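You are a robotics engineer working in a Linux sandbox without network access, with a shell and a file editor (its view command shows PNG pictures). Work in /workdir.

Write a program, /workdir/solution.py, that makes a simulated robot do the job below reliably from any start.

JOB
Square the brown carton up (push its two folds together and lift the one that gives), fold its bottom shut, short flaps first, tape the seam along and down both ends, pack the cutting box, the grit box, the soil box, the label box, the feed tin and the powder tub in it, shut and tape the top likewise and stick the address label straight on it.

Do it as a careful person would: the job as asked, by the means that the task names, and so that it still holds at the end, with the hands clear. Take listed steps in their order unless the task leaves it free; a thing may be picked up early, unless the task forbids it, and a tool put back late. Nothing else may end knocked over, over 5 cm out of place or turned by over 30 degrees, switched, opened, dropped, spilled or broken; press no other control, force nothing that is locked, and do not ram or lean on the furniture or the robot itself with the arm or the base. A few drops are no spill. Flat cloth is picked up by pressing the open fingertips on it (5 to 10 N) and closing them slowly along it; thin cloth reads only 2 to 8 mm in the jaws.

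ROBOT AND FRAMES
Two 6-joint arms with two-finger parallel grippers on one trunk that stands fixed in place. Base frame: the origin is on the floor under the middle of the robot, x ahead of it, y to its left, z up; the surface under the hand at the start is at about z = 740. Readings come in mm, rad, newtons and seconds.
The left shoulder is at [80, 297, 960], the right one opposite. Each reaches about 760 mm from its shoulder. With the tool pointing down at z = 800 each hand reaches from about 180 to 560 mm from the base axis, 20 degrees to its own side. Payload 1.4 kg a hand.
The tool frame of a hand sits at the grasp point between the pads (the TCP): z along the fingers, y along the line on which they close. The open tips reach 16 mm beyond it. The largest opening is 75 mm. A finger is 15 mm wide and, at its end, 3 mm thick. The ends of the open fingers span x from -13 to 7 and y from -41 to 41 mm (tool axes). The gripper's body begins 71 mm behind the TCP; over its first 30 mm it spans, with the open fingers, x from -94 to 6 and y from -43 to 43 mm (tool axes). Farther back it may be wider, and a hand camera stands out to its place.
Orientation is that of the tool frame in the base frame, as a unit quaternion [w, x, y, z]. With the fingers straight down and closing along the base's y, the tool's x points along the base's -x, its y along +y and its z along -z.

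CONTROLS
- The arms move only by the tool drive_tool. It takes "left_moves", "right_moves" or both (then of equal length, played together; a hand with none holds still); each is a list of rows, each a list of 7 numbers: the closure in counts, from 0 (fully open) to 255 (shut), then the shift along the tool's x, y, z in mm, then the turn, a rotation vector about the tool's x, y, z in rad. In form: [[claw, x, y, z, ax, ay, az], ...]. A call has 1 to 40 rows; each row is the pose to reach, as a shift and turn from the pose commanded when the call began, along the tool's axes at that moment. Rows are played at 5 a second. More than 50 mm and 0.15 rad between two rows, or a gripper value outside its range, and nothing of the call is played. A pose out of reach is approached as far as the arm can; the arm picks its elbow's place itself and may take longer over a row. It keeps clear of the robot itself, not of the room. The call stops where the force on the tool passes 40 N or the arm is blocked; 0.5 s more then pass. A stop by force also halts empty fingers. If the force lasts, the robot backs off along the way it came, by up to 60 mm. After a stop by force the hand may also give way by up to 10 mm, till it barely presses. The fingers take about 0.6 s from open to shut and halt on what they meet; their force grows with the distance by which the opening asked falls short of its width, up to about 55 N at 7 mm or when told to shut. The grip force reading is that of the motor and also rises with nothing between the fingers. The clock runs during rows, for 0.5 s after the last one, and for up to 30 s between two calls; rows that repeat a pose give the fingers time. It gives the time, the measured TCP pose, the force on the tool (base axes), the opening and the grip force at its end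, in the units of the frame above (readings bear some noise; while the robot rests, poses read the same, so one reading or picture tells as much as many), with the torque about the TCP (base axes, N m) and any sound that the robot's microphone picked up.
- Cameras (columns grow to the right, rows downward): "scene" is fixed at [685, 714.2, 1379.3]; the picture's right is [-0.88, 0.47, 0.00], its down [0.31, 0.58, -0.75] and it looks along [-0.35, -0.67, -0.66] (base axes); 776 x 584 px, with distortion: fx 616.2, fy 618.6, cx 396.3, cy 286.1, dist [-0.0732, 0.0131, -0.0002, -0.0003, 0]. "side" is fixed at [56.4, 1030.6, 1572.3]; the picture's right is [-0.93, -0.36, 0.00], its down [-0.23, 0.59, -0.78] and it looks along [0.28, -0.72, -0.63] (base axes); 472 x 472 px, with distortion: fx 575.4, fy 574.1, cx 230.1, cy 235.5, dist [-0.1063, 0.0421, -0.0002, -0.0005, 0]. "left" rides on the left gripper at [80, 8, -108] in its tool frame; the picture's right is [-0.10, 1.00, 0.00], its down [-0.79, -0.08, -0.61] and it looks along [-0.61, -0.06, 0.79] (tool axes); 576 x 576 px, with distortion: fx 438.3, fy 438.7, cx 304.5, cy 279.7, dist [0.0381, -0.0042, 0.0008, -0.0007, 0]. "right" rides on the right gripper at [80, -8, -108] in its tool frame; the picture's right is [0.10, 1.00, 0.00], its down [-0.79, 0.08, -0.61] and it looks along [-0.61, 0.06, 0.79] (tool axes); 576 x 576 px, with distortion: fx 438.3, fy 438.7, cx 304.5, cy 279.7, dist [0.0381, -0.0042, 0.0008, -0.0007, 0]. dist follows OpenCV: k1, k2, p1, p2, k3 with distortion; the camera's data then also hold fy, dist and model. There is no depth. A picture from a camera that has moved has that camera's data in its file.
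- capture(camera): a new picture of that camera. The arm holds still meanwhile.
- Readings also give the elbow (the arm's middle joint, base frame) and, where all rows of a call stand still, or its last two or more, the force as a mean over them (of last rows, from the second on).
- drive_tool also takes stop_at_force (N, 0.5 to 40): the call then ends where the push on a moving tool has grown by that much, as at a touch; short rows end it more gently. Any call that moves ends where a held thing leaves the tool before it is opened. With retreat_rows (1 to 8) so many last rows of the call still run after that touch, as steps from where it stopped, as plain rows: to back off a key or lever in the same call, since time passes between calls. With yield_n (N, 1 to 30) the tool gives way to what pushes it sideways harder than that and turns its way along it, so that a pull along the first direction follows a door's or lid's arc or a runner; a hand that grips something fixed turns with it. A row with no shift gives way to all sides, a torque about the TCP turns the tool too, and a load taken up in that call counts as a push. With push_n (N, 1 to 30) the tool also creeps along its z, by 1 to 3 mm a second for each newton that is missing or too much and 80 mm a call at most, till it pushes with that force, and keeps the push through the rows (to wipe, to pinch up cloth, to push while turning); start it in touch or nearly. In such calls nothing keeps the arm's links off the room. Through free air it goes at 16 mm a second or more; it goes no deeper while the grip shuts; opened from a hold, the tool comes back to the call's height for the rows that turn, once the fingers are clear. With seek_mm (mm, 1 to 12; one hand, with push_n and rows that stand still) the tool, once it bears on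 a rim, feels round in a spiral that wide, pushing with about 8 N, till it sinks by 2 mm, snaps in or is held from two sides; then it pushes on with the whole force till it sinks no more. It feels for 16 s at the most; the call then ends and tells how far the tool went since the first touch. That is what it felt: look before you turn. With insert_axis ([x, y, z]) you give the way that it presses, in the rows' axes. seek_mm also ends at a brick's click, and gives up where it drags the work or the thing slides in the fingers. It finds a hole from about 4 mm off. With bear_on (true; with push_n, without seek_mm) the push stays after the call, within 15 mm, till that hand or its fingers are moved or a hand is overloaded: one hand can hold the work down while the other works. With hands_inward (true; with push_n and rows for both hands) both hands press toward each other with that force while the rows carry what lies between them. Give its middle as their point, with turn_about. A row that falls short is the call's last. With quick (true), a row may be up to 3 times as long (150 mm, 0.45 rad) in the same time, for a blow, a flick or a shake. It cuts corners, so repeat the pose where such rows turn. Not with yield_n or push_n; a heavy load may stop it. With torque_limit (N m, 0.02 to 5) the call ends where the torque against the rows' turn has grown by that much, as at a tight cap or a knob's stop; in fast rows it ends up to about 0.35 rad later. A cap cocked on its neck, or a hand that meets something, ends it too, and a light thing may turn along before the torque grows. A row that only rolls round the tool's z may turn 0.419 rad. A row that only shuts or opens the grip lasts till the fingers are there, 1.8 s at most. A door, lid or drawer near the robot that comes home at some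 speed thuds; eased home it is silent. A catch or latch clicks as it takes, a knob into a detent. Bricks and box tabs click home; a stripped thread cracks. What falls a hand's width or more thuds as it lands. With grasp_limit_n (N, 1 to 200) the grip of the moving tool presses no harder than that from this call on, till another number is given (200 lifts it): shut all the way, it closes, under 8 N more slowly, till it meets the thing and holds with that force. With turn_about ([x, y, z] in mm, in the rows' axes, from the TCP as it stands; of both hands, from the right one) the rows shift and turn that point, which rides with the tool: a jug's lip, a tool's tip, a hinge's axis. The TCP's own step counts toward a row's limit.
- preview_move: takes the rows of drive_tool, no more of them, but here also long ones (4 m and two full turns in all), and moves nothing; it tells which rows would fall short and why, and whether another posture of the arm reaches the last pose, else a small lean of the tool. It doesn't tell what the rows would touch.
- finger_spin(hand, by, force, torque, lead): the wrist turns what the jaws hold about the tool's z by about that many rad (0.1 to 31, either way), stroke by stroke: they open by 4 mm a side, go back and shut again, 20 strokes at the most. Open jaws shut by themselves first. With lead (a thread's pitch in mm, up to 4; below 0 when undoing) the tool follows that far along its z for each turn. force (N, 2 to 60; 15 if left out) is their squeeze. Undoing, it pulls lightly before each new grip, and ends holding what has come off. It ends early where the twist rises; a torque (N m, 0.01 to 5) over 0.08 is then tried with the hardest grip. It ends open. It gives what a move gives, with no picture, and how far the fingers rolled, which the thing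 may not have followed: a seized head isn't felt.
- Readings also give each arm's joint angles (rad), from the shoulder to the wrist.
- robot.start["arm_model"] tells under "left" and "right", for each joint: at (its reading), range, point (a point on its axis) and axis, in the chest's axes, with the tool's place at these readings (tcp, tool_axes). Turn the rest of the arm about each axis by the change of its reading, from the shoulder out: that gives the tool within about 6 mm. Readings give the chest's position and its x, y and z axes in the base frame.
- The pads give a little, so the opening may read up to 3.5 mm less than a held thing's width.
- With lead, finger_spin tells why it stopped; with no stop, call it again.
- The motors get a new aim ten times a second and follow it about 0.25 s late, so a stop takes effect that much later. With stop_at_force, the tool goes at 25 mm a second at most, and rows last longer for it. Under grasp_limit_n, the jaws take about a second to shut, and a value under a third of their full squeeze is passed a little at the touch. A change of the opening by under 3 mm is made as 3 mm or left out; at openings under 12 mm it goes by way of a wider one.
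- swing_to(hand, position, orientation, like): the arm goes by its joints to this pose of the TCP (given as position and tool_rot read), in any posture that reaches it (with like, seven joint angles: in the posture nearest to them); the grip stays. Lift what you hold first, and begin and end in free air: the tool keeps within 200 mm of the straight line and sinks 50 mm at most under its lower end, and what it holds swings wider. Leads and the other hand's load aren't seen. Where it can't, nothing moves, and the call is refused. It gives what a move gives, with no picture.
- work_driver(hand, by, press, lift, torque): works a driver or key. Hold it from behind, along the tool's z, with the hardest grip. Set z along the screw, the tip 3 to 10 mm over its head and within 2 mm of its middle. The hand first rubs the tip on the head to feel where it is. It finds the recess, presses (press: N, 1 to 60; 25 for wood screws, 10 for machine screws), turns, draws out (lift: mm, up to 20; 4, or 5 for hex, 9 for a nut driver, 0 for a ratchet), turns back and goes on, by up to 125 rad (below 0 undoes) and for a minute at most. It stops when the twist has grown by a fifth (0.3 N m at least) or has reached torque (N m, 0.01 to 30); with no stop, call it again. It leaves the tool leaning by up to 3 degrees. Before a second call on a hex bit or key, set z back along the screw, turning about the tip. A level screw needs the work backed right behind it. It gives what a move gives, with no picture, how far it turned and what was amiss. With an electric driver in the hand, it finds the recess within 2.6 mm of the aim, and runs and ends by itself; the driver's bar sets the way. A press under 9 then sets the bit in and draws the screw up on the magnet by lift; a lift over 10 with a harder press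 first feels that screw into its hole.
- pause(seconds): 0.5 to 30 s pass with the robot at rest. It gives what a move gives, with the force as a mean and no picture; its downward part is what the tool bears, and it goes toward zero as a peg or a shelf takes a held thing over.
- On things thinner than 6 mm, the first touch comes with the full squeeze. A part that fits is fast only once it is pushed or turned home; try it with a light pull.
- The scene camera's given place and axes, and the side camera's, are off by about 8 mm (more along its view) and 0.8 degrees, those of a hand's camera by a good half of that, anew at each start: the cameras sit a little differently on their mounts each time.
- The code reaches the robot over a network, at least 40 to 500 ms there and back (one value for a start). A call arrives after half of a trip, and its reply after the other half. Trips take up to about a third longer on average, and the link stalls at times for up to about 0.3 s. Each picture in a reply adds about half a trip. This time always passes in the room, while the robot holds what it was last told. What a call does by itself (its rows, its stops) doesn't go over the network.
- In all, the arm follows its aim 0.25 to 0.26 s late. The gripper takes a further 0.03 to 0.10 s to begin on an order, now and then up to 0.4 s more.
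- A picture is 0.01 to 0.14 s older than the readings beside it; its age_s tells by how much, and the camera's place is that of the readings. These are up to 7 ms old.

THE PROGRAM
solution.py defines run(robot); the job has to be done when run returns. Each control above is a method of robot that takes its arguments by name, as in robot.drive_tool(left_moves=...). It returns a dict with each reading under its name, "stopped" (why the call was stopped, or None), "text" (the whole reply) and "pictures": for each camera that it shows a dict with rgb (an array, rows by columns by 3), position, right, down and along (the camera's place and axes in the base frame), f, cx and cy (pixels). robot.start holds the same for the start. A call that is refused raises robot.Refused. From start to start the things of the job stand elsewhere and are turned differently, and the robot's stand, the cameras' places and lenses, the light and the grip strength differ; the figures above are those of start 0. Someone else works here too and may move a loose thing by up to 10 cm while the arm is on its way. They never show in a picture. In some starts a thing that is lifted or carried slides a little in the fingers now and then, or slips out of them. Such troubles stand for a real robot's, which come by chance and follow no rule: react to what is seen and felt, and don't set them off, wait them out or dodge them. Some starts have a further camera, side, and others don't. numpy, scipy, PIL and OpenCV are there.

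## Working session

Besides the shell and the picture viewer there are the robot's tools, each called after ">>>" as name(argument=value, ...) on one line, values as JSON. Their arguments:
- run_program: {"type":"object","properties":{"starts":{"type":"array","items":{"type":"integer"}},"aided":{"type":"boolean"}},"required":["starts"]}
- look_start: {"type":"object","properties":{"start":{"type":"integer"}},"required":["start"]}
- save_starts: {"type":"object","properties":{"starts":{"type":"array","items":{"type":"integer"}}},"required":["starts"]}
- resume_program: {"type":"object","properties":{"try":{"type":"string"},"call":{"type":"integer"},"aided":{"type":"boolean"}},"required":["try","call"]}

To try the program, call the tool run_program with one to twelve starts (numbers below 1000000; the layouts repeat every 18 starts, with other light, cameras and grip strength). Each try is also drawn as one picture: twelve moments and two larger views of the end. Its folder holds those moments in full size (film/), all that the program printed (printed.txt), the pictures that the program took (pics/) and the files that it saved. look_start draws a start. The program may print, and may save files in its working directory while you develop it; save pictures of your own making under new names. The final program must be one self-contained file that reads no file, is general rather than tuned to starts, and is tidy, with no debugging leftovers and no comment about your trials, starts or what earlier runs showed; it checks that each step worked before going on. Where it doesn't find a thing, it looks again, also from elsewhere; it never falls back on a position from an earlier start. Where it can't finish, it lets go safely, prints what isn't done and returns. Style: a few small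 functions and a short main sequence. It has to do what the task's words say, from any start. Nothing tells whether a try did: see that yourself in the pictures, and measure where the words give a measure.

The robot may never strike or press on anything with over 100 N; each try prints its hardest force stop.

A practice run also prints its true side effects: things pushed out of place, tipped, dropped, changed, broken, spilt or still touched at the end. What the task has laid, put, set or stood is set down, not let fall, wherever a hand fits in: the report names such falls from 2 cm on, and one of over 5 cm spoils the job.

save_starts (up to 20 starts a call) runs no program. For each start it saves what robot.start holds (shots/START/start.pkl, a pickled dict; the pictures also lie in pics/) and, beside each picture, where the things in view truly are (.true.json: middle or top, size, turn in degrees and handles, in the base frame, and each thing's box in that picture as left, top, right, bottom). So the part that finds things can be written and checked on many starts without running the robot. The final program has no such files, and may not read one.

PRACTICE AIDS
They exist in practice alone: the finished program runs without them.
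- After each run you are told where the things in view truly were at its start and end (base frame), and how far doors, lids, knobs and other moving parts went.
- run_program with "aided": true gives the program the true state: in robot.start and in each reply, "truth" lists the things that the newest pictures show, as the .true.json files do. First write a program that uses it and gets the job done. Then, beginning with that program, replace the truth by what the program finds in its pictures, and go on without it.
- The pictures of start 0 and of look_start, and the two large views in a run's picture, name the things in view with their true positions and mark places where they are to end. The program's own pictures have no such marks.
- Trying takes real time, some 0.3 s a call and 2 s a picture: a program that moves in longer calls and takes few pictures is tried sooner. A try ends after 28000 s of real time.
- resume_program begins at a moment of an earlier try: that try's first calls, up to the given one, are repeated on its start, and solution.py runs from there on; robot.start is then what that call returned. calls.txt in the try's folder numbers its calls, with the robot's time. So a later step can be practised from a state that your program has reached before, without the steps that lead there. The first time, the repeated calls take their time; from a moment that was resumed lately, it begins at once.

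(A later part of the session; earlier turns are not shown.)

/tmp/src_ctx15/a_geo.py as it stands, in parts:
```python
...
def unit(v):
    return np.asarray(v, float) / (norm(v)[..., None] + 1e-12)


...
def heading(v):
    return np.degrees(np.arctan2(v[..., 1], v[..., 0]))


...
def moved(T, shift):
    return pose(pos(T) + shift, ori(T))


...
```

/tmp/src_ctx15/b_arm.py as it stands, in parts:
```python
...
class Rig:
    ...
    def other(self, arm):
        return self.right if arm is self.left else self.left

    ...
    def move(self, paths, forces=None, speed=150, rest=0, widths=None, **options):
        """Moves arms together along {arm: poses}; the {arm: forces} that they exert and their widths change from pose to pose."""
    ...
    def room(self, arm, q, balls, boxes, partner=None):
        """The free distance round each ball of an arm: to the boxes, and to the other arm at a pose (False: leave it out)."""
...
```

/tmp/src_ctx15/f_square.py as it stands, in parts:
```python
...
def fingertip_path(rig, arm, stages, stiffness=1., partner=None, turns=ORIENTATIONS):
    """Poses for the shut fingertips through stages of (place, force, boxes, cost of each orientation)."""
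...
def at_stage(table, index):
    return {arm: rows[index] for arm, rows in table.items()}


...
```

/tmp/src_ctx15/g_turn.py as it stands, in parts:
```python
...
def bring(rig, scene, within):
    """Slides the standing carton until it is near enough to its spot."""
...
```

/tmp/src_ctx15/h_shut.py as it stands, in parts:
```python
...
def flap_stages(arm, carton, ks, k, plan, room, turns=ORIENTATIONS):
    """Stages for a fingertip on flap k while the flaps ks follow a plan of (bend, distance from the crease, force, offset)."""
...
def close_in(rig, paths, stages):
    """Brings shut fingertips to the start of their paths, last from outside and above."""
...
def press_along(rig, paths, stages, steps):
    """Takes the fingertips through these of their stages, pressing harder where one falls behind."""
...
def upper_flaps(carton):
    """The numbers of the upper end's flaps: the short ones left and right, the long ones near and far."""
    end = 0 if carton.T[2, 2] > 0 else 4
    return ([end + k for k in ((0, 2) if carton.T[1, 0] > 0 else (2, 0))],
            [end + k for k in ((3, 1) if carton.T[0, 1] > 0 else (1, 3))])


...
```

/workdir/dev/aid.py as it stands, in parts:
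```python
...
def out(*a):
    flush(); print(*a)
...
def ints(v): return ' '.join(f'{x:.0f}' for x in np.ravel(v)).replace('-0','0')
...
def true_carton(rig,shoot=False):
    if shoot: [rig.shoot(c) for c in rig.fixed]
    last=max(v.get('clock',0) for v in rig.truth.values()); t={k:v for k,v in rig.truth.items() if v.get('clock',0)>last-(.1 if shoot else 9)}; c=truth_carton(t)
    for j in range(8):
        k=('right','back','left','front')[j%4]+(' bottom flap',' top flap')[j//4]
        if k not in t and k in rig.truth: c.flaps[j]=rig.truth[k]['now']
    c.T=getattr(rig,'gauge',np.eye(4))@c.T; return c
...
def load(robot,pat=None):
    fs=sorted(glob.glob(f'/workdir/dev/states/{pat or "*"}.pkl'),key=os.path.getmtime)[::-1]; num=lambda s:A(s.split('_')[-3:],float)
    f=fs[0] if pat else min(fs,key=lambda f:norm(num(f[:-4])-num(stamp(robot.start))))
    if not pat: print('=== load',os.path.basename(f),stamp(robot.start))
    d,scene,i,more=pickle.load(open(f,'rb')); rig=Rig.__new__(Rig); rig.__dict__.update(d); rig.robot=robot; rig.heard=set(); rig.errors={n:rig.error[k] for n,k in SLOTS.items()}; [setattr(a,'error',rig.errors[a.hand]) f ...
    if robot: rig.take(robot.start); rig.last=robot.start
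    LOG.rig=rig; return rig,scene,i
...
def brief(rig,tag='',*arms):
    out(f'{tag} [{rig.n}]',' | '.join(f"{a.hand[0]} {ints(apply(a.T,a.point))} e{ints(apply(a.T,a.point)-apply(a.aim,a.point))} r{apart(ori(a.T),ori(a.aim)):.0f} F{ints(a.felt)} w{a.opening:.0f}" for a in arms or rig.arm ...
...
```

```bash
cd /workdir; cat src/a_geo.py; cat src/i_tape.py
```

```text
"""Makes up a flat carton, packs it, tapes it and labels it. Lengths are mm, forces N, frames 4x4 matrices."""
import contextlib
import functools
import heapq
import itertools
import re
from types import SimpleNamespace as Record

import cv2
import numpy as np
from scipy import ndimage, sparse, spatial
from scipy.spatial.transform import Rotation

A = np.array
X, Y, Z = EYE = np.eye(3)
TABLE = 740.


class Failed(Exception):
    """A step that did not work and cannot be made good."""


class Slipped(Failed):
    """What a hand carried has left it."""


# ---------------------------------------------------------------- geometry

def norm(v):
    return np.linalg.norm(v, axis=-1)


def unit(v):
    return np.asarray(v, float) / (norm(v)[..., None] + 1e-12)


def sin(degrees):
    return np.sin(np.radians(degrees))


def cos(degrees):
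    return np.cos(np.radians(degrees))


def skew(v):
    return np.cross(EYE, np.asarray(v, float)[..., None, :])


def rot(vector):
    angle, K = norm(vector)[..., None, None], skew(unit(vector))
    return EYE + np.sin(angle) * K + (1 - np.cos(angle)) * K @ K


def rotvec(R):
    return Rotation.from_matrix(R.reshape(-1, 3, 3)).as_rotvec().reshape(R.shape[:-1])


def turn(axis, degrees):
    return rot(np.radians(degrees)[..., None] * axis)


def angle(a, b):
    """Degrees between two directions."""
    return np.degrees(np.arccos(np.clip((unit(a) * unit(b)).sum(-1), -1, 1)))


def apart(R, S):
    """Degrees between two orientations."""
    return np.degrees(np.arccos(np.clip(((R * S).sum((-1, -2)) - 1) / 2, -1, 1)))


def heading(v):
    return np.degrees(np.arctan2(v[..., 1], v[..., 0]))


def axes(z, x):
    """The orientation with this z axis whose x axis is nearest to x."""
    y = unit(np.cross(z, x))
    return np.stack(np.broadcast_arrays(np.cross(y, unit(z)), y, unit(z)), -1)


def pose(p=(0, 0, 0), R=EYE):
    T = np.zeros(np.broadcast_shapes(np.shape(p)[:-1], R.shape[:-2]) + (4, 4))
    T[..., :3, :3], T[..., :3, 3], T[..., 3, 3] = R, p, 1
    return T


def pos(T):
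    return T[..., :3, 3]


def ori(T):
    return T[..., :3, :3]


inv = np.linalg.inv


def times(R, v):
    return (R @ np.asarray(v, float)[..., None])[..., 0]


def apply(T, points):
    return times(ori(T), points) + pos(T)


def moved(T, shift):
    return pose(pos(T) + shift, ori(T))


def placed(point, R, offset):
    """The pose with orientation R whose own point `offset` lies at `point`."""
    return pose(point - times(R, offset), R)


def between(T, U, part, offset=(0, 0, 0)):
    """Poses on the way from T to U on which their point `offset` goes straight."""
    part = np.asarray(part, float)[..., None]
    R = ori(T) @ rot(part * rotvec(ori(T).swapaxes(-1, -2) @ ori(U)))
    return placed((1 - part) * apply(T, offset) + part * apply(U, offset), R, offset)


def box(T, size):
    return Record(T=T, half=A(size, float) / 2)


def rim(half):
    """Points round a box at half its height, in its own frame."""
    counts = np.ceil(half[:2] / 12).astype(int) + 1
    return A([(x * half[0], y * half[1], 0) for x in np.linspace(-1, 1, counts[0]) for y in np.linspace(-1, 1, counts[1]) if 1 in (abs(x), abs(y))])


# ---------------------------------------------------------------- the arms' build

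HANDS = ('left', 'right')
SIDE = {'left': 1, 'right': -1}
DOWN = axes(-Z, -X)
FORWARD = axes(X, -Z)
TIP, BEYOND = A([-1., 0, 16]), A([0, 0, 60.])
FINGER = ((14.5, -8, 3), (0, -17, 6), (-20, -30, 9), (-35, -48, 15), (-52, -75, 24))    # z, least x, thickness
JOINTS = ((Z, (60, 0, 960)), (Y, (20, 0, 0)), (Y, (0, 0, 264)), (Y, (245, 0, 60)), (Z, (74, 0, 0)), (X, (0, 0, 0)))
LOW = A([-2.5, -1.536, .3, -1.536, -1.536, -2.059])
HIGH = A([2.5, 2.059, 3.054, 1.536, 1.536, 2.059])
STIFFNESS = A([80, 80, 80, 10, 10, 10.])                  # of the motors, N m / rad
FLEX = np.radians([.05, .05, .03, .35, 1.4, .6])          # behind the motors, rad / N m
GIVE = FLEX / 2                                           # the same under a load on the tool
FRICTION = np.radians([.27, .57, .55, .45, .48, .39])     # how far a joint trails its command
MASSES = ((1, (0, 0, 132), 1.4), (2, (122, 0, 55), 1.), (3, (40, 0, 20), .45), (4, (0, 0, 0), .4), (5, (70, 0, 0), .7))


def links(hand, q):
    """The frames of the six links and of the tool."""
    T, frames = pose(300 * SIDE[hand] * Y), []
    for (axis, offset), a in zip(JOINTS, np.moveaxis(q - [0, 0, np.pi / 2, 0, 0, 0], -1, 0)):
        T = T @ pose(offset, rot(a[..., None] * axis))
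        frames.append(T)
    return frames + [T @ pose((166.3, 0, -44), FORWARD)]


def joints(hand, T):
    """The joint angles for a tool pose, and their least margin to a limit (below 0: out of reach)."""
    x, y, z = np.moveaxis(apply(T, (-44, 0, -166.3)) - (60, 300 * SIDE[hand], 960), -1, 0)
    swivel = np.arctan2(y, x)
    R = rot(-swivel[..., None] * Z) @ ori(T) @ FORWARD.T
    pitch = np.arctan2(-R[..., 2, 0], R[..., 0, 0])
    out, up, fore = np.hypot(x, y) - 20 - 74 * np.cos(pitch), z + 74 * np.sin(pitch), np.hypot(245, 60)
    bend = np.arccos(np.clip((out ** 2 + up ** 2 - 264 ** 2 - fore ** 2) / (2 * 264 * fore), -1, 1))
    shoulder = np.arctan2(out, up) - np.arctan2(fore * np.sin(bend), 264 + fore * np.cos(bend))
    elbow = bend + np.arctan2(60, 245)
    q = np.stack([swivel, shoulder, elbow, (pitch - shoulder - elbow + 1.5 * np.pi) % (2 * np.pi) - np.pi,
                  np.arcsin(np.clip(R[..., 1, 0], -1, 1)), np.arctan2(-R[..., 1, 2], R[..., 1, 1])], -1)
    return q, np.minimum(np.minimum(q - LOW, HIGH - q).min(-1), (264 + fore - np.hypot(out, up)) / 100)


def torques(frames, point, force):
    """The joint torques (N m) of a force that acts at a point."""
    return np.stack([(times(ori(T), axis) * np.cross(point - pos(T), force)).sum(-1) / 1000
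                     for T, (axis, _) in zip(frames, JOINTS)], -1)


def sag(frames):
    """How far the joints bend under the arm's own weight."""
    return FLEX * sum(torques(frames, apply(frames[k], centre), -9.81 * mass * Z) * (np.arange(6) <= k)
                      for k, centre, mass in MASSES)


def hull(hand, width):
    """Balls that outline an arm, as rows of link, x, y, z and radius."""
    balls = [(1, 0, 0, z, 42) for z in (130, 200, 264)] + [(2, x, 0, 60, 38) for x in (60, 120, 180, 245)]
    balls += [(3, 40, 0, 45, 35), (3, 74, 0, 58, 38), (4, 0, 0, 0, 34), (4, 45, 0, 0, 34),
              (6, 80, 8 * SIDE[hand], -108, 21), (6, 52, 0, -115, 9), (6, 36, 0, -117, 9), (6, 20, 0, -120, 9)]
    balls += [(6, x, y, -80, 10) for x in (-84, -58, -30, -4) for y in (-33, 0, 33)]
    balls += [(6, x, side * (width / 2 + 22), -66, 9) for x in (-85, -58, -30, -3) for side in (-1, 1)]
    for z, back, thick in FINGER:
        balls += [(6, x, side * (width + thick) / 2, z, thick / 2) for side in (-1, 1)
                  for x in np.linspace(back + thick / 2, 6 - thick / 2, 2 if z > -10 else 3)]
    return A(balls, float)


def ball_centres(hand, q, balls):
    frames = np.stack(links(hand, q), -3)
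    return apply(frames[..., balls[:, 0].astype(int), :, :], balls[:, 1:4])


def clearance(points, boxes, table=True):
    """Each point's distance from the table top and the nearest box (below 0: inside)."""
    flat = points.reshape(-1, 3).astype(np.float32)
    least = flat[:, 2] - np.float32(TABLE if table else 0)
    for b in boxes:
        d = np.abs(ori(b.T).T.astype(np.float32) @ (flat - pos(b.T).astype(np.float32)).T) - b.half[:, None].astype(np.float32)
        least = np.minimum(least, np.sqrt((np.maximum(d, 0) ** 2).sum(0)) + np.minimum(d.max(0), 0))
    return least.reshape(points.shape[:-1])


def spread_orientations():
    k = np.arange(260)
    z = times(turn(Z, 137.508 * k), np.stack([np.sqrt(1 - (k / 130 - .996) ** 2), 0 * k, k / 130 - .996], -1))
    z = z[(z[:, 2] < .2) & (z[:, 0] > -.45)]
    return (axes(z, X + Z + .01 * Y)[:, None] @ turn(Z, np.arange(0, 360, 18))).reshape(-1, 3, 3)


ORIENTATIONS = spread_orientations()
BODY = [box(pose(middle), size) for middle, size in (((0, 0, 890), (300, 860, 60)), ((0, 0, 800), (336, 500, 100)), ((0, 0, 1250), (120, 100, 700)),
                                                     ((60, 300, 950), (90, 90, 70)), ((60, -300, 950), (90, 90, 70)))]


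# ---------------------------------------------------------------- the tape gun
# Its frame lies in its middle: x from the handle toward the roller, y toward the roll and the blade, z along the roller.

ROLLER, ROLLER_AT, HANDLE = 12., A([141.5, -50.5, 0]), 23.
GUN_WEIGHT, GUN_BALANCE = 4.7, A([26.5, -2.5, 0])
GUN_BALLS = A([(141.5, -50.5, z, 13) for z in (-17, 17)] + [(39.5 + 28 * cos(a), 7.5 + 28 * sin(a), 0, 33) for a in range(0, 360, 60)]
              + [(106.5, -38.5, 0, 28)] + [(x, -17.5, 0, 18) for x in (-88, -114, -140)])
TAPING_GRIP = pose((-45.5, -17.5, -2), turn(Y, -10) @ axes(-Z, X))
SHIFTING_GRIPS = pose((-63.5, -17.5, -2), turn(Y, np.arange(0, -50, -8)) @ DOWN)


def sight_gun(rig, T, spread):
    """The gun's frame as the hand's camera sees its roll, given how far it may have slid and turned in the jaws from T."""
    arm, shot = rig.right, rig.shoot('right')

    def slid(n):
        return pose(n[..., :3], turn(Y, n[..., 3])) @ T
    numbers, quality = fit([shot], lambda n: roll_outlines(arm.T @ slid(n), 24), np.zeros(4), spread, (1, 1, 1.5, 2.5), (5, 3, 2, 1.3, 1))
    note('gun', numbers, 100 * quality)  # DEV
    if quality < .2:
        raise Failed('the tape gun does not sit in the hand as it should')
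    return slid(numbers)


def take_gun(rig, scene, grip):
    arm = rig.right
    if not any(grasp(rig, scene, arm, GUN, grip, HANDLE, 200) for _ in range(4)):
        raise Failed('the tape gun cannot be taken')
    if grip is TAPING_GRIP:
        arm.sighted = sight_gun(rig, inv(arm.hold), (5, 5, 5, 0))
    arm.load = list(np.c_[apply(inv(grip), GUN_BALLS[:, :3]), GUN_BALLS[:, 3]])
    arm.weight, arm.centre = GUN_WEIGHT, apply(inv(grip), GUN_BALANCE)
    scene.home = scene.things[GUN].T if scene.home is None else scene.home
    rig.move({arm: moved(arm.aim, 25 * Z)}, speed=60)


def check_gun(rig):
    """Allows for a gun that has slid in the jaws since it was last sighted."""
    arm, before = rig.right, rig.right.sighted
    arm.sighted = sight_gun(rig, before, (10, 0, 0, 20))
    arm.hold = arm.hold @ before @ inv(arm.sighted)
    arm.point = apply(inv(arm.hold), ROLLER_AT)


def leave_gun(rig, scene, place):
    arm, at = rig.right, place @ rig.right.hold
    arm.point = np.zeros(3)
    rig.travel(arm, moved(at, 25 * Z), scene.boxes(GUN), speed=130)
    rig.move({arm: moved(at, 3 * Z)}, speed=60)
    arm.weight, arm.load = 0, []
    rig.move({arm: moved(at, -Z)}, speed=30, rest=2)
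    rig.grip(arm, 60)
    rig.move({arm: moved(at, -60 * at[:3, 2])})
    scene.things[GUN].T = place


def handy_place(rig, scene, zone):
    """A place outside the zone where the gun lies so that the hand can take it for taping."""
    gun, room = scene.things[GUN], scene.room(GUN)
    places = flat_pose(A(list(itertools.product(range(300, 561, 20), range(-580, -379, 20), range(10, 81, 5))), float), gun.T[2, 3])
    free = (clearance(apply(places[:, None], GUN_BALLS[:, :3]), room + zone, table=False) - GUN_BALLS[:, 3]).min(1)
    cost = (np.maximum(0, 20 - free) / 6) ** 2 + norm(pos(places) - pos(gun.T)) / 60 + apart(ori(places), ori(gun.T)) / 50
    cost += (np.maximum(0, 45 - scene.on_table(apply(places, pos(TAPING_GRIP)))) / 8) ** 2
    for grip in (TAPING_GRIP, SHIFTING_GRIPS[2]):
        cost += rig.strain(rig.right, places @ grip, room, width=60, partner=False, point=np.zeros(3))
    note('cost', 'handy', cost.min())  # DEV
    return places[cost.argmin()]


def shift_gun(rig, scene, place):
    for _ in range(3):
        poses = moved(A([scene.things[GUN].T, place])[:, None] @ SHIFTING_GRIPS, A([0, 55])[:, None, None, None] * Z)
        costs = reach_costs(rig, rig.right, poses, scene.boxes(GUN), 60).max((0, 1)) + np.arange(len(SHIFTING_GRIPS)) / 3
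        note('cost', 'gun', costs.min(), costs.argmin())  # DEV
        take_gun(rig, scene, SHIFTING_GRIPS[costs.argmin()])
        leave_gun(rig, scene, place)
        now = see_thing(rig, scene, GUN).T
        if norm(pos(now) - pos(place)) < 20 and apart(ori(now), ori(place)) < 10:
            return
    raise Failed('the tape gun does not come to its place')


END = LENGTH / 2 + CARD + ROLLER


def roller_path(rig, carton, *plan):
    """Hand poses for rows of the roller's place along the seam, its height over the top and the gun's slope."""
    way, (run, rise, slope) = seam_of(carton), A(plan, float).T[..., None]
    places = pos(carton.T) + run * way + (TOP + ROLLER + rise) * Z
    return pose(places, axes(np.cross(Z, way), -cos(slope) * way - sin(slope) * Z)) @ pose(-ROLLER_AT) @ rig.right.hold


def roll(rig, carton, *plan, along=0, down=0):
    """Takes the roller along a plan with a push along the seam or down, which the left hand braces."""
    left, right, way = *rig.arms, seam_of(carton)
    brace = left.force[2] * (Z + along / 27 * way)
    for T in roller_path(rig, carton, *plan):
        if rig.move({right: T, left: left.aim}, {right: along * way - down * Z, left: brace}, speed=45) not in (None, 'out of reach'):
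            raise Failed('the tape gun is held up')


def start_tape(rig, carton):
    """Presses the tape's end on the right wall and draws it up over the edge; gives the carton where the wall was felt."""
    way = seam_of(carton)
    for push in (5, 6.5, 8):
        roll(rig, carton, (-END - 20, -57, 84))
        rig.settle(rig.right, within=2, tries=2)
        rig.heard.clear()
        roll(rig, carton, (-END - 2, -57, 84))
        roll(rig, carton, (-END, -57, 84), along=push)
        gap = rig.right.ahead @ way
        note('wall', gap)  # DEV
        if abs(gap) > 22:
            raise Failed('the carton is not where it was seen')
        felt = carton.but(T=moved(carton.T, .7 * gap * way))
        roll(rig, felt, (-END, -30, 84), along=push)
        if 'rip' in rig.heard:
            roll(rig, felt, (-END, -14, 84), along=push)
            roll(rig, felt, (-END - 3, -6, 82), (-END - 1, 7, 80), (-END + 25, 5, 78))
            return felt
        note('no rip')  # DEV
        roll(rig, carton, (-END - 12, -30, 84))
    raise Failed('the tape does not catch')


def hand_over(rig, carton, room, slope):
    """Moves the left hand from the seam to the far flap, out of the gun's way."""
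    left, way, boxes = rig.left, seam_of(carton), room + carton.panels()
    passing = roller_path(rig, carton, (30, 0, slope + 10), (80, 0, slope), (END, 4, slope), (END + 12, -57, slope))
    stages = [(pos(carton.T) + TOP * Z + 45 * way + 52 * np.cross(way, Z), -15 * Z, boxes, pointing(-Z, 35))] * 5
    aside = fingertip_path(rig, left, stages, 1000, [rig.right.aim, *passing])[0]
    rig.move({left: [left.aim, moved(left.aim, 20 * Z)]}, {left: 0 * Z})
    left.width = 0
    rig.travel(left, moved(aside, 20 * Z), boxes)
    rig.move({left: [aside, aside]}, {left: [0 * Z, HOLDING]}, speed=60)


def lay_strip(rig, carton, room):
    """Rolls tape up the right end, along the seam and down the left end. Tells whether it went in one piece."""
    left, right = rig.arms

    def easiest_of(*rows, partner):
        costs = rig.strain(right, roller_path(rig, carton, *rows), room, -6 * Z, partner=partner) + np.arange(len(rows)) / 2
        note('cost', 'roll', costs.min(), rows[costs.argmin()])  # DEV
        return rows[costs.argmin()]
    carton = start_tape(rig, carton)
    slope = easiest_of(*[(END, -57, s) for s in (36, 42, 48)], partner=False)[2]
    roll(rig, carton, (-END + 25, 0, 78), easiest_of((-40, 0, 65), (-40, 0, 72), (-45, 0, 78), (-60, 0, 78), (-75, 0, 78), partner=left.aim), down=6)
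    hand_over(rig, carton, room, slope)
    roll(rig, carton, (30, 0, slope + 10), (80, 0, slope), (END - 18, 0, slope), down=6)
    roll(rig, carton, (END - 16, 4, slope), (END + 6, 5, slope), (END + 6, -26, slope))
    roll(rig, carton, (END, -26, slope), (END, -64, slope), along=-5)
    note('wall', right.ahead @ seam_of(carton), right.ahead[2], ' '.join(rig.heard))  # DEV
    whole = 'snap' not in rig.heard
    roll(rig, carton, (END + 14, -64, slope))
    rig.move({left: [left.aim, moved(left.aim, 30 * Z + 60 * np.cross(seam_of(carton), Z))]}, {left: 0 * Z})
    roll(rig, carton, (END + 25, -40, 60), (END + 25, 60, 65))
    return whole and 'snap' in rig.heard


def tape_seam(rig, scene, carton):
    """Tapes the seam while the left hand, which bears on it, holds the carton; lays another strip if one breaks."""
    left, right = rig.arms
    hold, width, room = left.aim, left.width, scene.room(GUN)
    for _ in range(3):
        rig.travel(right, roller_path(rig, carton, (-END - 20, -57, 84))[0], room + carton.panels(), rest=1)
        check_gun(rig)
        if not left.force.any():
            left.width = width
            rig.travel(left, moved(hold, 25 * Z), room + carton.panels())
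            rig.move({left: [hold, hold]}, {left: [0 * Z, HOLDING]}, speed=60)
        whole = lay_strip(rig, carton, room)
        park(rig, left, scene.boxes(GUN))
        if whole:
            return
        note('strip broke')  # DEV
    raise Failed('the tape keeps breaking')


def taped(shots, carton):
    """Whether tape is seen on both sides of the seam, all along it and down both ends."""
    way = seam_of(carton)
    spots = [(run * way + TOP * Z, Z) for run in range(-105, 106, 42)] + [(side * (END - ROLLER) * way + (TOP - 25) * Z, side * way) for side in (-1, 1)]
    best = np.zeros((len(spots), 2))
    for i, (spot, out) in enumerate(spots):
        points = pos(carton.T) + spot + np.outer((-8, 8), np.cross(way, Z))
        for shot in shots:
            if angle(pos(shot.T) - points[0], out) < 75:
                best[i] = np.maximum(best[i], ndimage.map_coordinates(colour_map(shot, 'tape'), shot.project(points).T[::-1], order=1))
    note('tape', best, carton, shots)  # DEV
    return best.min() > .4


def fold_in(rig, scene):
    """Folds the short flaps of the upper end."""
    bring(rig, scene, 30)
    see_carton(rig, scene, [fold_short_flaps(rig, scene.carton, scene.room(), 122 if scene.packed else 150)], flaps=20)


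def seal(rig, scene):
    """Folds the long flaps of the upper end and tapes them."""
    bridged = bool(scene.packed) and scene.carton.flaps[upper_flaps(scene.carton)[1]].max() < 20
    carton = see_carton(rig, scene, [fold_long_flaps(rig, scene.carton, scene.room(), bridged, 65 if scene.packed else 15)], [rig.right], shift=40)
    scene.carton = sprung = carton.folded(dict.fromkeys(upper_flaps(carton)[1], 48))
    take_gun(rig, scene, TAPING_GRIP)
    tape_seam(rig, scene, carton)
    leave_gun(rig, scene, scene.things[GUN].T)
    carton = see_carton(rig, scene, [carton, sprung])
    right_end = pos(carton.T) - LENGTH / 2 * seam_of(carton)
    shots = scene.shots + [look(rig, rig.right, right_end, 300, scene.boxes(), 120)]
    seek(rig, scene, 'tape', pos(carton.T), lambda shots: taped(shots, carton), shots)
```

```bash
cd /workdir; cat dev/lib.py dev/aid.py dev/exp.py dev/stub.py dev/build.py dev/ed.py
```

```text
import glob,pickle,time,os
os.environ['OPENBLAS_NUM_THREADS']='1'
for f in sorted(glob.glob('/workdir/src/[a-y]_*.py')): exec(compile(open(f).read(),f,'exec'))
np.set_printoptions(precision=1,suppress=True,linewidth=170); cv2.setNumThreads(1)
exec(compile(open('/workdir/dev/aid.py').read(),'aid.py','exec'))
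# practice helpers
import resource,copy
LOG=Record(rig=None,gauge=np.eye(4),line=[],keep=True,quiet=False,verbose=False,flaps=0,corner=0)
def out(*a):
    flush(); print(*a)
def flush():
    if LOG.line: builtins.print('    '+' '.join(LOG.line)); LOG.line=[]
import builtins
def print(*a,**k):
    if LOG.line: l=LOG.line; LOG.line=[]; builtins.print('    '+' '.join(l))
    builtins.print(*a,**k)
def ints(v): return ' '.join(f'{x:.0f}' for x in np.ravel(v)).replace('-0','0')
_call=Rig.call
def call(s,name,**k):
    s.n=getattr(s,'n',0)+1; r=_call(s,name,**k); s.last=r; LOG.rig=s
    for t in r.get('truth',[]) if r.get('pictures') else []: s.__dict__.setdefault('truth',{})[t['name'].replace('brown carton ','')]=dict(t,n=s.n,clock=s.clock)
    if name=='drive_tool':
        extra=[l for l in r['text'].split('\n') if not l.startswith(('left_','right_','chest','clock','stops so far','left joints','right joints'))]
        for l in [l for l in extra if l.replace(', rip','')!='heard: rip']: LOG.quiet or LOG.line.append(f'<{s.n} '+(l.replace('heard: ','')[:26] if l.startswith('heard') else re.sub(r'out of reach, approached as far as the arm can: row.*?: |; short.*|the force on the tool passed its limit | \(the readings.*|; the commanded.*','',l)[:80])+'>')
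    return r
Rig.call=call
TRUE={GUN:'green tape gun',FEEDER:'address label'}
def true_numbers(rig,name):
    t=rig.truth.get(TRUE.get(name,name))
    if not t: return None
    T=pose(t['centre'],turn(Z,float(t['yaw'])+90*(name==FEEDER)))
    if name==FEEDER: T=T@inv(LABEL_AT)
    return getattr(rig,'gauge',np.eye(4))@T
def truth_of(s):
    import json; t={}
    for f in glob.glob(f'/workdir/shots/{s}/pics/*.true.json'): t.update({x['name'].replace('brown carton ',''):x for x in json.load(open(f))['things']})
    return t
def truth_carton(t):
    th=[v['now'] if k!='back wall' else 180-v['now'] for k,v in t.items() if k.endswith('wall')]
    c=Carton(pose(),np.mean(th) if th else 2); P=[];Q=[]
    for k,n in enumerate(('right','back','left','front')):
        key=n+' wall' if n!='front' else 'brown carton'
        if key in t: P.append(pos(c.wall(k))); Q.append(t[key]['centre'])
        for j,e in ((k,'bottom'),(k+4,'top')):
            if f'{n} {e} flap' in t:
                v=t[f'{n} {e} flap']; c.flaps[j]=v['now']; P+=[pos(c.flap(j)),apply(c.flap(j),43*Z)]; Q+=[v['pivot'],v['centre']]
    P,Q=A(P),A(Q); R=Rotation.align_vectors(Q-Q.mean(0),P-P.mean(0))[0].as_matrix(); c.T=pose(Q.mean(0)-R@P.mean(0),R); return c
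def true_carton(rig,shoot=False):
    if shoot: [rig.shoot(c) for c in rig.fixed]
    last=max(v.get('clock',0) for v in rig.truth.values()); t={k:v for k,v in rig.truth.items() if v.get('clock',0)>last-(.1 if shoot else 9)}; c=truth_carton(t)
    for j in range(8):
        k=('right','back','left','front')[j%4]+(' bottom flap',' top flap')[j//4]
        if k not in t and k in rig.truth: c.flaps[j]=rig.truth[k]['now']
    c.T=getattr(rig,'gauge',np.eye(4))@c.T; return c
def slim(shots):
    o=[]
    for s in shots:
        c=copy.copy(s); c.__dict__={k:v for k,v in vars(s).items() if k not in('spots','looks')}; c.rgb=cv2.imencode('.png',s.rgb)[1]; o.append(c)
    return o
def fat(shots):
    for s in shots: s.rgb=cv2.imdecode(s.rgb,1)
    return shots
def keep(kind,shots,**d):
    rig=LOG.rig
    if LOG.keep and len(shots)<20: pickle.dump(Record(shots=slim(shots),**d),open(f'/workdir/dev/looks/{rig.tag}_{rig.n:04}_{kind}.pkl','wb'))
def note(kind,*a):
    rig=LOG.rig
    if rig is None: return
    has=bool(getattr(rig,'truth',None)) and hasattr(rig,'gauge')
    try:
        if kind=='cost':
            if a[1]>4 or LOG.verbose or len(a)>2 or a[0][-1]=='>': LOG.line.append(f'{a[0]}:{a[1]:.0f}'+(f'({ints(a[2])})' if len(a)>2 else ''))
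        elif kind=='thing':
            name,n,q,shots=a; T=true_numbers(rig,name) if has else None
            e=[0,0,0] if T is None else [*(n[:2]-pos(T)[:2]),0 if SIZES[name][0]==SIZES[name][1] else (n[2]-heading(T[:3,0])+90)%180-90]
            if len(shots)<20 and (np.abs(e).max()>2.5 or q<.22 or LOG.verbose): LOG.line.append(f'[{name[:7]} {rig.n} e{ints(e)} q{100*q:.0f}/{len(shots)}]')
            keep('thing',shots,name=name,found=n,quality=q,true=T)
        elif kind=='carton':
            c,guess,q,shots=a; t=true_carton(rig) if has else c; up=slice(0,4) if c.T[2,2]>0 else slice(4,8); lyingc=abs(c.T[2,2])<.5
            e=norm(pos(c.T)-pos(t.T))>4 or apart(ori(c.T),ori(t.T))>1.5 or q<.55; g=norm(pos(guess.T)-pos(t.T))>9 or apart(ori(guess.T),ori(t.T))>4
            if not(e or g or LOG.verbose or not has): LOG.line.append(f'c{rig.n}'+(f'({ints(pos(t.T)[:2])} h{heading(t.T[:3,0])%180:.0f} k{t.corner:.0f}'+('' if lyingc else f' f{ints(t.flaps[up])}')+')' if abs(t.flaps-LOG.flaps).max()>6 or abs(t.corner-LOG.corner)>6 else '')); LOG.flaps,LOG.corner=t.flaps,t.corner
            else: out(f'  c{rig.n} at {ints(pos(t.T)[:2])} h{heading(t.T[:3,0])%180:.0f} k{t.corner:.0f}'+(f' f[{ints(t.flaps)}]' if t.corner>20 else '')+f' | guess {ints((pos(guess.T)-pos(t.T)))} r{apart(ori(guess.T),ori(t.T)):.0f} | seen {ints(pos(c.T)-pos(t.T))} r{apart(ori(c.T),ori(t.T)):.0f} k{c.corner-t.corner:.0f}'+('' if lyingc else f' f[{ints((c.flaps-t.flaps)[up])}]')+f' q{100*q:.0f}/{len(shots)}')
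            keep('carton',shots,found=c,guess=guess,quality=q,true=t)
        elif kind=='tape':
            LOG.line.append(f'[tape '+' '.join(''.join(str(min(9,int(10*v))) for v in r) for r in a[0])+']'); keep('tape',a[2],carton=a[1])
        elif kind=='label':
            LOG.line.append(f'[label {ints(a[0])} q{100*a[1]:.0f}]'); keep('label',a[2],found=a[0],quality=a[1])
        elif kind=='grip':
            if abs(a[1]-a[2])>3.5: LOG.line.append(f'[grip {a[0]} {a[1]:.0f}/{a[2]:.0f}]')
        else: LOG.line.append(f'[{kind} '+' '.join(ints(x) if not isinstance(x,str) else x for x in a)+']')
    except Exception as e: out('note failed',kind,repr(e))
def stamp(r): return f"{r.get('clock',0):.2f}_{r['left_position'][0]:.1f}_{r['right_position'][0]:.1f}"
def save(rig,scene,i,**more):
    if 'left_position' not in rig.last or 'clock' not in rig.last: rig.wait(.5)
    d={k:v for k,v in vars(rig).items() if k not in('robot','last','shots')}; pickle.dump((d,scene,i,more),open(f'/workdir/dev/states/{rig.tag}_{i}_{rig.n}_{stamp(rig.last)}.pkl','wb'))
def load(robot,pat=None):
    fs=sorted(glob.glob(f'/workdir/dev/states/{pat or "*"}.pkl'),key=os.path.getmtime)[::-1]; num=lambda s:A(s.split('_')[-3:],float)
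    f=fs[0] if pat else min(fs,key=lambda f:norm(num(f[:-4])-num(stamp(robot.start))))
    if not pat: print('=== load',os.path.basename(f),stamp(robot.start))
    d,scene,i,more=pickle.load(open(f,'rb')); rig=Rig.__new__(Rig); rig.__dict__.update(d); rig.robot=robot; rig.heard=set(); rig.errors={n:rig.error[k] for n,k in SLOTS.items()}; [setattr(a,'error',rig.errors[a.hand]) for a in rig.arms]
    if robot: rig.take(robot.start); rig.last=robot.start
    LOG.rig=rig; return rig,scene,i
def begin(robot):
    if robot.start.get('clock',0)>0: return load(robot)
    rig=Rig(robot); rig.truth={t['name'].replace('brown carton ',''):dict(t,n=0) for t in robot.start.get('truth',[])}
    cam=robot.start['pictures']['scene']['position']; rig.tag=f'{int(round(cam[0]*10))}'
    scene=find_things(rig); c=pos(scene.carton.T)
    lay=int(np.argmin([norm(A(truth_of(i).get('brown carton',{'centre':[0]*3})['centre'])[:2]+[0,-85]-c[:2])+sum(norm(A(truth_of(i)[n]['centre'])-pos(scene.things[n].T)) if n in truth_of(i) else 15 for n in GOODS) for i in range(18)]))
    rig.tag=f'{lay:02}-{rig.tag}'
    if rig.truth:
        names=[n for n in SIZES if true_numbers(rig,n) is not None and n!=FEEDER]; f=A([pos(scene.things[n].T) for n in names]+[c]); t=A([pos(true_numbers(rig,n)) for n in names]+[pos(true_carton(rig).T)]); f[:,2]=t[:,2]=0
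        R=Rotation.align_vectors(f-f.mean(0),t-t.mean(0))[0].as_matrix(); rig.gauge=pose(f.mean(0)-R@t.mean(0),R); worst=norm(apply(rig.gauge,t)-f).max()
    else: worst=0
    out(f'=== {rig.tag} cams {rig.fixed} y{cam[1]:.0f} worst {worst:.0f} near {scene.near:.0f}'); return rig,scene,0
def play(robot,stop=99,retry=True):
    t0=time.time(); rig,scene,first=begin(robot)
    try:
        for i,step in list(enumerate(STEPS))[first:stop]:
            save(rig,scene,i); out(f'{i} {step.__name__} @{rig.n}'); persist(rig,scene,step) if retry else step(rig,scene)
        save(rig,scene,min(stop,len(STEPS)))
        if stop>=len(STEPS): clear_hands(rig,scene)
        out('DONE',end:='')
    except Failed as e: out('FAILED',rig.n,repr(e))
    finally: out(f'  end @{rig.n} sim {rig.clock:.0f} real {time.time()-t0:.0f} cpu {time.process_time():.0f} mem {resource.getrusage(0).ru_maxrss//1024}')
    return rig,scene
def snap(rig,c):
    p=rig.shoot(c); rig.__dict__.setdefault('shots',[]).append(p); return p
def sheet(ps,cols=4,h=400,name='a'):
    ims=[np.ascontiguousarray((p.rgb if hasattr(p,'rgb') else p)[...,::-1]) for p in ps]; ims=[cv2.resize(i,(i.shape[1]*h//i.shape[0],h),interpolation=cv2.INTER_AREA) for i in ims]
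    rows=[np.hstack(ims[i:i+cols]) for i in range(0,len(ims),cols)]; w=max(r.shape[1] for r in rows)
    cv2.imwrite(f'/workdir/pics/{name}.png',np.vstack([np.pad(r,((0,0),(0,w-r.shape[1]),(0,0))) for r in rows]))
def drawn(shot,*sets):
    im=shot.rgb.copy()
    for bs,col in sets:
        for b in bs:
            P=shot.project(apply(b.T,A(list(itertools.product((-1,1),repeat=3)))*b.half)); cv2.polylines(im,[cv2.convexHull(np.int32(P.clip(-3000,3000)))],True,col)
    return im
def looks(pat):
    for f in sorted(glob.glob(f'/workdir/dev/looks/{pat}.pkl')):
        d=pickle.load(open(f,'rb')); fat(d.shots); d.file=os.path.basename(f)[:-4]; yield d
def brief(rig,tag='',*arms):
    out(f'{tag} [{rig.n}]',' | '.join(f"{a.hand[0]} {ints(apply(a.T,a.point))} e{ints(apply(a.T,a.point)-apply(a.aim,a.point))} r{apart(ori(a.T),ori(a.aim)):.0f} F{ints(a.felt)} w{a.opening:.0f}" for a in arms or rig.arms))
def dirs(p): return [(int(heading(T[:3,2])),int(angle(T[:3,2],-Z)),int(heading(T[:3,0]))) for T in p]
def dataset(pat="*",k=0,n=1):
    for f in sorted(glob.glob(f"/workdir/dev/set/{pat}.pkl"))[k::n]: yield pickle.load(open(f,'rb'))
def trace(cams=(),split=True,when=lambda rig:True):
    """prints the state after every stage of every move"""
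    _move=Rig.move
    def move(s,paths,forces=None,widths=None,**k):
        n=max(len(np.reshape(p,(-1,4,4))) for p in paths.values())
        if not when(s) or (n>9 and not forces): return _move(s,paths,forces,widths=widths,**k)
        for i in range(n) if split else [None]:
            pick=lambda d,sh:d and {a:(v if i is None else np.broadcast_to(v,(n,)+sh)[i]) for a,v in d.items()}
            r=_move(s,pick(paths,(4,4)),pick(forces,(3,)),widths=pick(widths,()),**k)
            t=true_carton(s,True); [snap(s,c) for c in cams]
            brief(s,f'{ints(pos(t.T))} h{heading(t.T[:3,0])%180:.0f} k{t.corner:.0f}'+(f' f[{ints(t.flaps[:4] if t.T[2,2]>0 else t.flaps[4:])}]' if abs(t.T[2,2])>.5 else ''),*paths)
            if r: return r
    Rig.move=move
def gun_state(rig,tag=''):
    rig.shoot('scene'); t=rig.truth['green tape gun']; G=inv(rig.right.T@inv(rig.right.hold))@rig.gauge
    c,h=apply(G,t['centre']),apply(G,t['handles'][0]); out(f'  {tag} @{rig.n} t{rig.clock:.0f} gun {ints(c)} handle {ints(h)} droop {np.degrees(np.arctan2(h[2]-c[2],c[0]-h[0])):.1f} tilt {t.get("tilt")} w{rig.right.opening:.1f} f{rig.last.get("right_grasp_force")}'+('' if t['n']==rig.n else ' old'))
from lib import *
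import lib
def run(robot):
    rig,scene,i=load(robot); c=scene.carton; out(ints(pos(c.T)),ints(c.flaps)); LOG.verbose=True
    trace(('side' if 'side' in rig.fixed else 'scene',))
    fold_long_flaps(rig, scene.carton, scene.room(), True, 65)
    sheet([s.rgb[60:330,100:370] for s in rig.shots[:12]],4,400)
import sys; sys.path.insert(0,'/workdir/dev')
def run(robot):
    import contextlib, traceback, os
    with open(f'/workdir/dev/log_{os.getpid()}.txt','a',buffering=1) as f, contextlib.redirect_stdout(f):
        try:
            import exp
            exp.run(robot)
        except Exception: traceback.print_exc(file=f)
import glob,re,sys
s=''.join(open(f).read() for f in sorted(glob.glob('/workdir/src/[a-y]_*.py')))
if 'dev' not in sys.argv: s=''.join(l for l in s.splitlines(True) if not l.rstrip().endswith('# DEV'))
s=re.sub(r'\n+(# -{20,} )',r'\n\n\n\1',s).rstrip()+'\n'
open(sys.argv[1] if len(sys.argv)>1 else '/workdir/solution.py','w').write(s); print(len(s.splitlines()),'lines')
def sub(path, old, new, count=1):
    path='/workdir/src/'+path if '/' not in path else path
    s=open(path).read()
    assert old in s, (path, old)
    open(path,'w').write(s.replace(old,new) if count==0 else s.replace(old,new,count))
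def swap(path, first, nxt, new):
    path='/workdir/src/'+path if '/' not in path else path
    s=open(path).read(); a=s.index(first); b=s.index(nxt,a+1) if nxt else len(s)
    open(path,'w').write(s[:a]+new+s[b:])
```

```bash
cd /workdir; sed -n 1,110p src/f_square.py; cat > dev/exp.py <<'EOF'
from lib import *
import lib
def run(robot):
    rig,scene,i=load(robot); c=scene.carton; out(ints(pos(c.T)),ints(c.flaps))
    def st(tag,*arms):
        t=true_carton(rig,True); brief(rig,f'{tag} t{rig.clock:.0f} {ints(pos(t.T))} h{heading(t.T[:3,0])%180:.0f} f[{ints(t.flaps[:4] if t.T[2,2]>0 else t.flaps[4:])}]',*arms)
    bring(rig,scene,30); carton=scene.carton; room=scene.room(); bend=122
    ks = upper_flaps(carton)[0]
    plan = [(*p, 0) for p in ((-16, 64, 0), (0, 64, 2), (20, 64, 4), (45, 64, 4.5), (70, 64, 5), (95, 62, 5), ((95 + bend) / 2, 58, 4), (bend, 54, 3.5))]
    stages = {arm: flap_stages(arm, carton, ks, k, plan, room) for arm, k in zip(rig.arms, ks)}
    paths = {}
    for arm in rig.arms * 2:
        paths[arm] = fingertip_path(rig, arm, stages[arm], partner=paths.get(rig.other(arm)))
    close_in(rig, paths, stages)
    press_along(rig, paths, stages, range(1, len(plan))); st('in')
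    for wait,f in ((.5,3.5),(5,3.5),(30,3.5),(1,7),(30,7),(1,7),(1,7)):
        rig.move(at_stage(paths,[5,6,7]),{a:f*unit(stages[a][7][1]) for a in paths},speed=80); st('pressed')
        rig.wait(wait)
        rig.move(at_stage(paths, [6, 5, 4]), dict.fromkeys(paths, 0 * Z), speed=80)
        rig.move({a:moved(a.aim,30*Z) for a in paths}); rig.wait(2); st(f'  free after {wait} {f}',rig.left)
    rig.wait(20); st('later',rig.left)
EOF
rm -f dev/log* pics/a.png
```

```text
# ---------------------------------------------------------------- squaring up

TIP_CORNERS = A([(x, y, 16) for x in (-8, 6) for y in (-3, 3)], float)


def lying(fold, across, corner):
    """The carton on its long wall with its left fold at `fold`, opened to `corner`."""
    R = axes(np.cross(across, Z), across)
    return Carton(pose(fold + R @ (LENGTH / 2 * X + WIDTH / 2 * A([cos(corner), sin(corner), 0])), R), corner)


def folds(carton):
    """The left and the right fold of a lying carton."""
    half = LENGTH / 2 * X + WIDTH / 2 * A([cos(carton.corner), sin(carton.corner), 0])
    return apply(carton.T, -half), apply(carton.T, half)


def leading_edge(R, way):
    """The point of the shut fingertips that is foremost along a way."""
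    ahead = TIP_CORNERS @ times(R.swapaxes(-1, -2), way)[..., None]
    weights = np.exp(2 * (ahead - ahead.max(-2, keepdims=True)))
    return (weights * TIP_CORNERS).sum(-2) / weights.sum(-2)


def fingertip_path(rig, arm, stages, stiffness=1., partner=None, turns=ORIENTATIONS):
    """Poses for the shut fingertips through stages of (place, force, boxes, cost of each orientation)."""
    costs = []
    for i, (place, force, boxes, liking) in enumerate(stages):
        liking = liking + np.zeros(len(turns))
        cost, fair = liking + 100., liking < 25
        poses = placed(place, turns[fair], leading_edge(turns[fair], unit(force)))
        cost[fair] = liking[fair] + rig.strain(arm, poses, boxes, force, 0, False if partner is None else partner[i], TIP)
        costs.append(cost)
    turns, worst = smoothest(turns, costs, stiffness)
    note('cost', 'tip', worst)  # DEV
    return placed(A([s[0] for s in stages]), turns, leading_edge(turns, unit(A([s[1] for s in stages]))))


def pointing(direction, slack):
    return (angle(ORIENTATIONS[:, :, 2], direction) / slack) ** 2


def poking(way, height):
    """How ill each orientation suits a poke at a height, with the fingertips on the table."""
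    edge = times(ORIENTATIONS, leading_edge(ORIENTATIONS, way))
    rise = edge[:, 2] - (ORIENTATIONS[:, 2] @ TIP_CORNERS.T).min(-1)
    behind = edge @ way - (way @ ORIENTATIONS @ A([(x, y, 0) for x in (-17, 6) for y in (-6, 6)]).T).max(-1)
    return ((rise - height) / .7) ** 2 + np.maximum(0, 4 - behind) ** 2


def level_jaws(closing, leans):
    """Orientations that point down, close along the given level directions and lean round them."""
    closing = np.reshape(closing, (-1, 1, 3))
    z = times(rot(np.radians(leans)[:, None] * closing), -Z)
    return np.concatenate([axes(z, np.cross(way * closing, z)).reshape(-1, 3, 3) for way in (1, -1)])


def crowding(frames, points, room, need):
    """How badly points that ride on each of the frames lack free room round them."""
    low = apply(frames[:, None], A(points, float)) * (1, 1, 0) + (TABLE + 20) * Z
    return (np.maximum(0, need - clearance(low, room, table=False).min(1)) / 5) ** 2


def elbow_room(scene, room):
    """A place near the flat carton's own that is handy for the arms and leaves room at its folds."""
    flat, steps = scene.carton, A(list(itertools.product(range(-130, 91, 10), range(-180, 91, 10), range(-12, 33, 4))), float)
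    frames = pose(pos(flat.T) + steps * (1, 1, 0), turn(Z, steps[:, 2]) @ ori(flat.T))
    x, y, yaw = frames[:, 0, 3], frames[:, 1, 3], heading(-frames[:, :3, 2])
    cost = norm(steps / (60, 60, 15)) + (np.maximum(0, np.abs(x - 395) - 25) / 35) ** 2 + (np.maximum(0, np.abs(y + 155) - 20) / 18) ** 2
    cost += (np.maximum(0, np.abs(yaw + 3) - 5) / 6) ** 2 + (np.maximum(0, 85 - scene.on_table(pos(frames))) / 8) ** 2
    edge = rim(A([205, 137]))[:, [0, 2, 1]]
    best = np.argsort(cost)[:1500]
    cost, frames = cost[best], frames[best]
    cost += crowding(frames, edge, room, 16) + crowding(between(flat.T, frames, np.full(len(best), .5)), edge, room, 4)
    cost += crowding(frames, [(a, 0, b) for a in (-225, 225) for b in (-30, 0, 30)], room, 28)
    return flat.but(T=frames[cost.argmin()])


def drag(rig, flat, goal, room):
    """Slides the flat carton with two spread fingertips on its middle."""
    arm, boxes = rig.right, room + flat.panels()
    frames = between(flat.T, goal.T, (0, .5, 1))
    turns = level_jaws(times(turn(Z, np.arange(-60, 61, 20)), flat.T[:3, 0] * (1, 1, 0)), np.arange(-30, 31, 10))
    paths = frames[:, None] @ inv(flat.T) @ placed(pos(flat.T) * (1, 1, 0) + (TABLE + 13) * Z, turns, TIP)
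    costs = sum(rig.strain(arm, T, room, -10 * Z, 70, point=TIP) for T in paths) + (angle(turns[:, :, 2], -Z) / 30) ** 2
    path = paths[:, costs.argmin()]
    arm.width, arm.point = 70, TIP
    rig.travel(arm, moved(path[0], 25 * Z), boxes)
    pull = 4 * unit(pos(goal.T) - pos(flat.T)) - 10 * Z
    rig.move({arm: path[[0, 0, 1, 2, 2]]}, {arm: [0 * Z, -10 * Z, pull, pull, 0 * Z]}, speed=50)
    rig.move({arm: moved(path[2], 40 * Z)})


JAWS = 58.


def pocket(carton):
    """The right hand's pose at the right fold: one pad behind it and, once it has risen, the other fingertip on the upper wall."""
    across, corner = carton.T[:3, 0], carton.corner
    lean = np.interp(corner, (45, 80), (18, 25))
    drop = np.interp(corner, (6, 22), (9, JAWS * sin(lean)))
    back = np.tan(np.radians(min(lean, 90 - corner)))
    tip = folds(carton)[1] + (CARD - drop) * Z + (CARD * sin(corner) - drop * back) * across
    return placed(tip, axes(-sin(lean) * across - cos(lean) * Z, np.cross(across, Z)), (-1, -JAWS / 2, 16))


def touch_table(rig, paths):
    """Lowers the fingertips from just over the table until they bear on it; tells how far below their aims that was."""
    rig.settle(*paths, within=1.5, tries=2)
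```

>>> resume_program(try="129_start6", call=475, aided=true)

```text
start 6: the program ran to its end; ended at 1061 s after 79 calls; force stops 0; side effects: none; picture: runs/135_start6/film.png
truly, at the start (base frame, mm): brown carton middle [325.0, 15.0, 742.0], turned -90.0 degrees; cutting box middle [208.0, 409.0, 760.0], turned 83.0 degrees; brown carton inside top [280.0, 15.0, 828.0], turned -90.0 degrees; grit box middle [230.0, 225.0, 759.0], turned 0.0 degrees; soil box middle [389.0, 348.0, 760.0], turned 179.0 degrees; label box middle [424.0, 193.0, 752.0], turned 152.0 degrees; feed tin middle [524.0, 159.0, 759.0], turned 12.0 degrees; powder tub middle [535.0, 385.0, 760.0], turned 158.0 degrees; address label middle [550.0, -210.0, 815.0], turned -90.0 degrees; brown carton left bottom flap middle [235.0, 50.0, 749.0], turned to 0.0 degrees (shut 90.0, open 0.0); brown carton left wall middle [325.0, 50.0, 749.0], turned to 2.0 degrees (shut 90.0, open 0.0); brown carton front bottom flap middle [231.0, 15.0, 742.0], turned to 0.0 degrees (shut 90.0, open 0.0); brown carton left top flap middle [415.0, 50.0, 749.0], turned to 0.0 degrees (shut 90.0, open 0.0); brown carton front top flap middle [419.0, 15.0, 742.0], turned to 0.0 degrees (shut 90.0, open 0.0); brown carton back bottom flap middle [231.0, -155.0, 752.0], turned to 0.0 degrees (shut 90.0, open 0.0); brown carton back wall middle [325.0, -155.0, 752.0], turned to 178.0 degrees (shut 90.0, open 0.0)
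truly, at the end (base frame, mm): brown carton middle [469.0, 52.0, 792.0], turned -37.0 degrees; brown carton inside top [416.0, -17.0, 748.0], turned -37.0 degrees; grit box middle [416.0, 42.0, 766.0], turned 145.0 degrees; soil box middle [438.0, -90.0, 767.0], turned 143.0 degrees; label box middle [389.0, -3.0, 758.0], turned 151.0 degrees; feed tin middle [480.0, -3.0, 766.0], turned -4.0 degrees; powder tub middle [493.0, -55.0, 767.0], turned 59.0 degrees; address label middle [550.0, -210.0, 815.0], turned -90.0 degrees; brown carton right top flap middle [478.0, -62.0, 849.0], turned to 76.4 degrees (shut 90.0, open 0.0); brown carton left top flap middle [349.0, 32.0, 849.0], turned to 76.5 degrees (shut 90.0, open 0.0); brown carton front top flap middle [469.0, 52.0, 886.0], turned to 0.4 degrees (shut 90.0, open 0.0); brown carton back top flap middle [359.0, -82.0, 886.0], turned to 0.2 degrees (shut 90.0, open 0.0); brown carton right wall middle [510.0, -89.0, 792.0], turned to 92.0 degrees (shut 90.0, open 0.0); brown carton left wall middle [317.0, 59.0, 792.0], turned to 92.0 degrees (shut 90.0, open 0.0); brown carton back wall middle [359.0, -82.0, 792.0], turned to 88.0 degrees (shut 90.0, open 0.0); brown carton left bottom flap middle [350.0, 32.0, 745.0], turned to 89.7 degrees (shut 90.0, open 0.0)
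truly, parts that move: brown carton left bottom flap turns from 90 (shut) to 0 (open) degrees: 0 at the start, 0 to 153.7 on the way, 89.7 at the end; brown carton left wall turns from 90 (shut) to 0 (open) degrees: 2 at the start, 2 to 100.2 on the way, 92 at the end; brown carton front bottom flap turns from 90 (shut) to 0 (open) degrees: 0 at the start, -3.7 to 90.3 on the way, 90 at the end; brown carton left top flap turns from 90 (shut) to 0 (open) degrees: 0 at the start, -4.7 to 126.4 on the way, 76.5 at the end; brown carton front top flap turns from 90 (shut) to 0 (open) degrees: 0 at the start, 0 to 1.5 on the way, 0.4 at the end; brown carton back bottom flap turns from 90 (shut) to 0 (open) degrees: 0 at the start, -1.5 to 90.3 on the way, 90 at the end; brown carton back wall turns from 90 (shut) to 0 (open) degrees: 178 at the start, 45 to 178 on the way, 88 at the end; brown carton right bottom flap turns from 90 (shut) to 0 (open) degrees: -0 at the start, -0 to 154.5 on the way, 89.7 at the end
```

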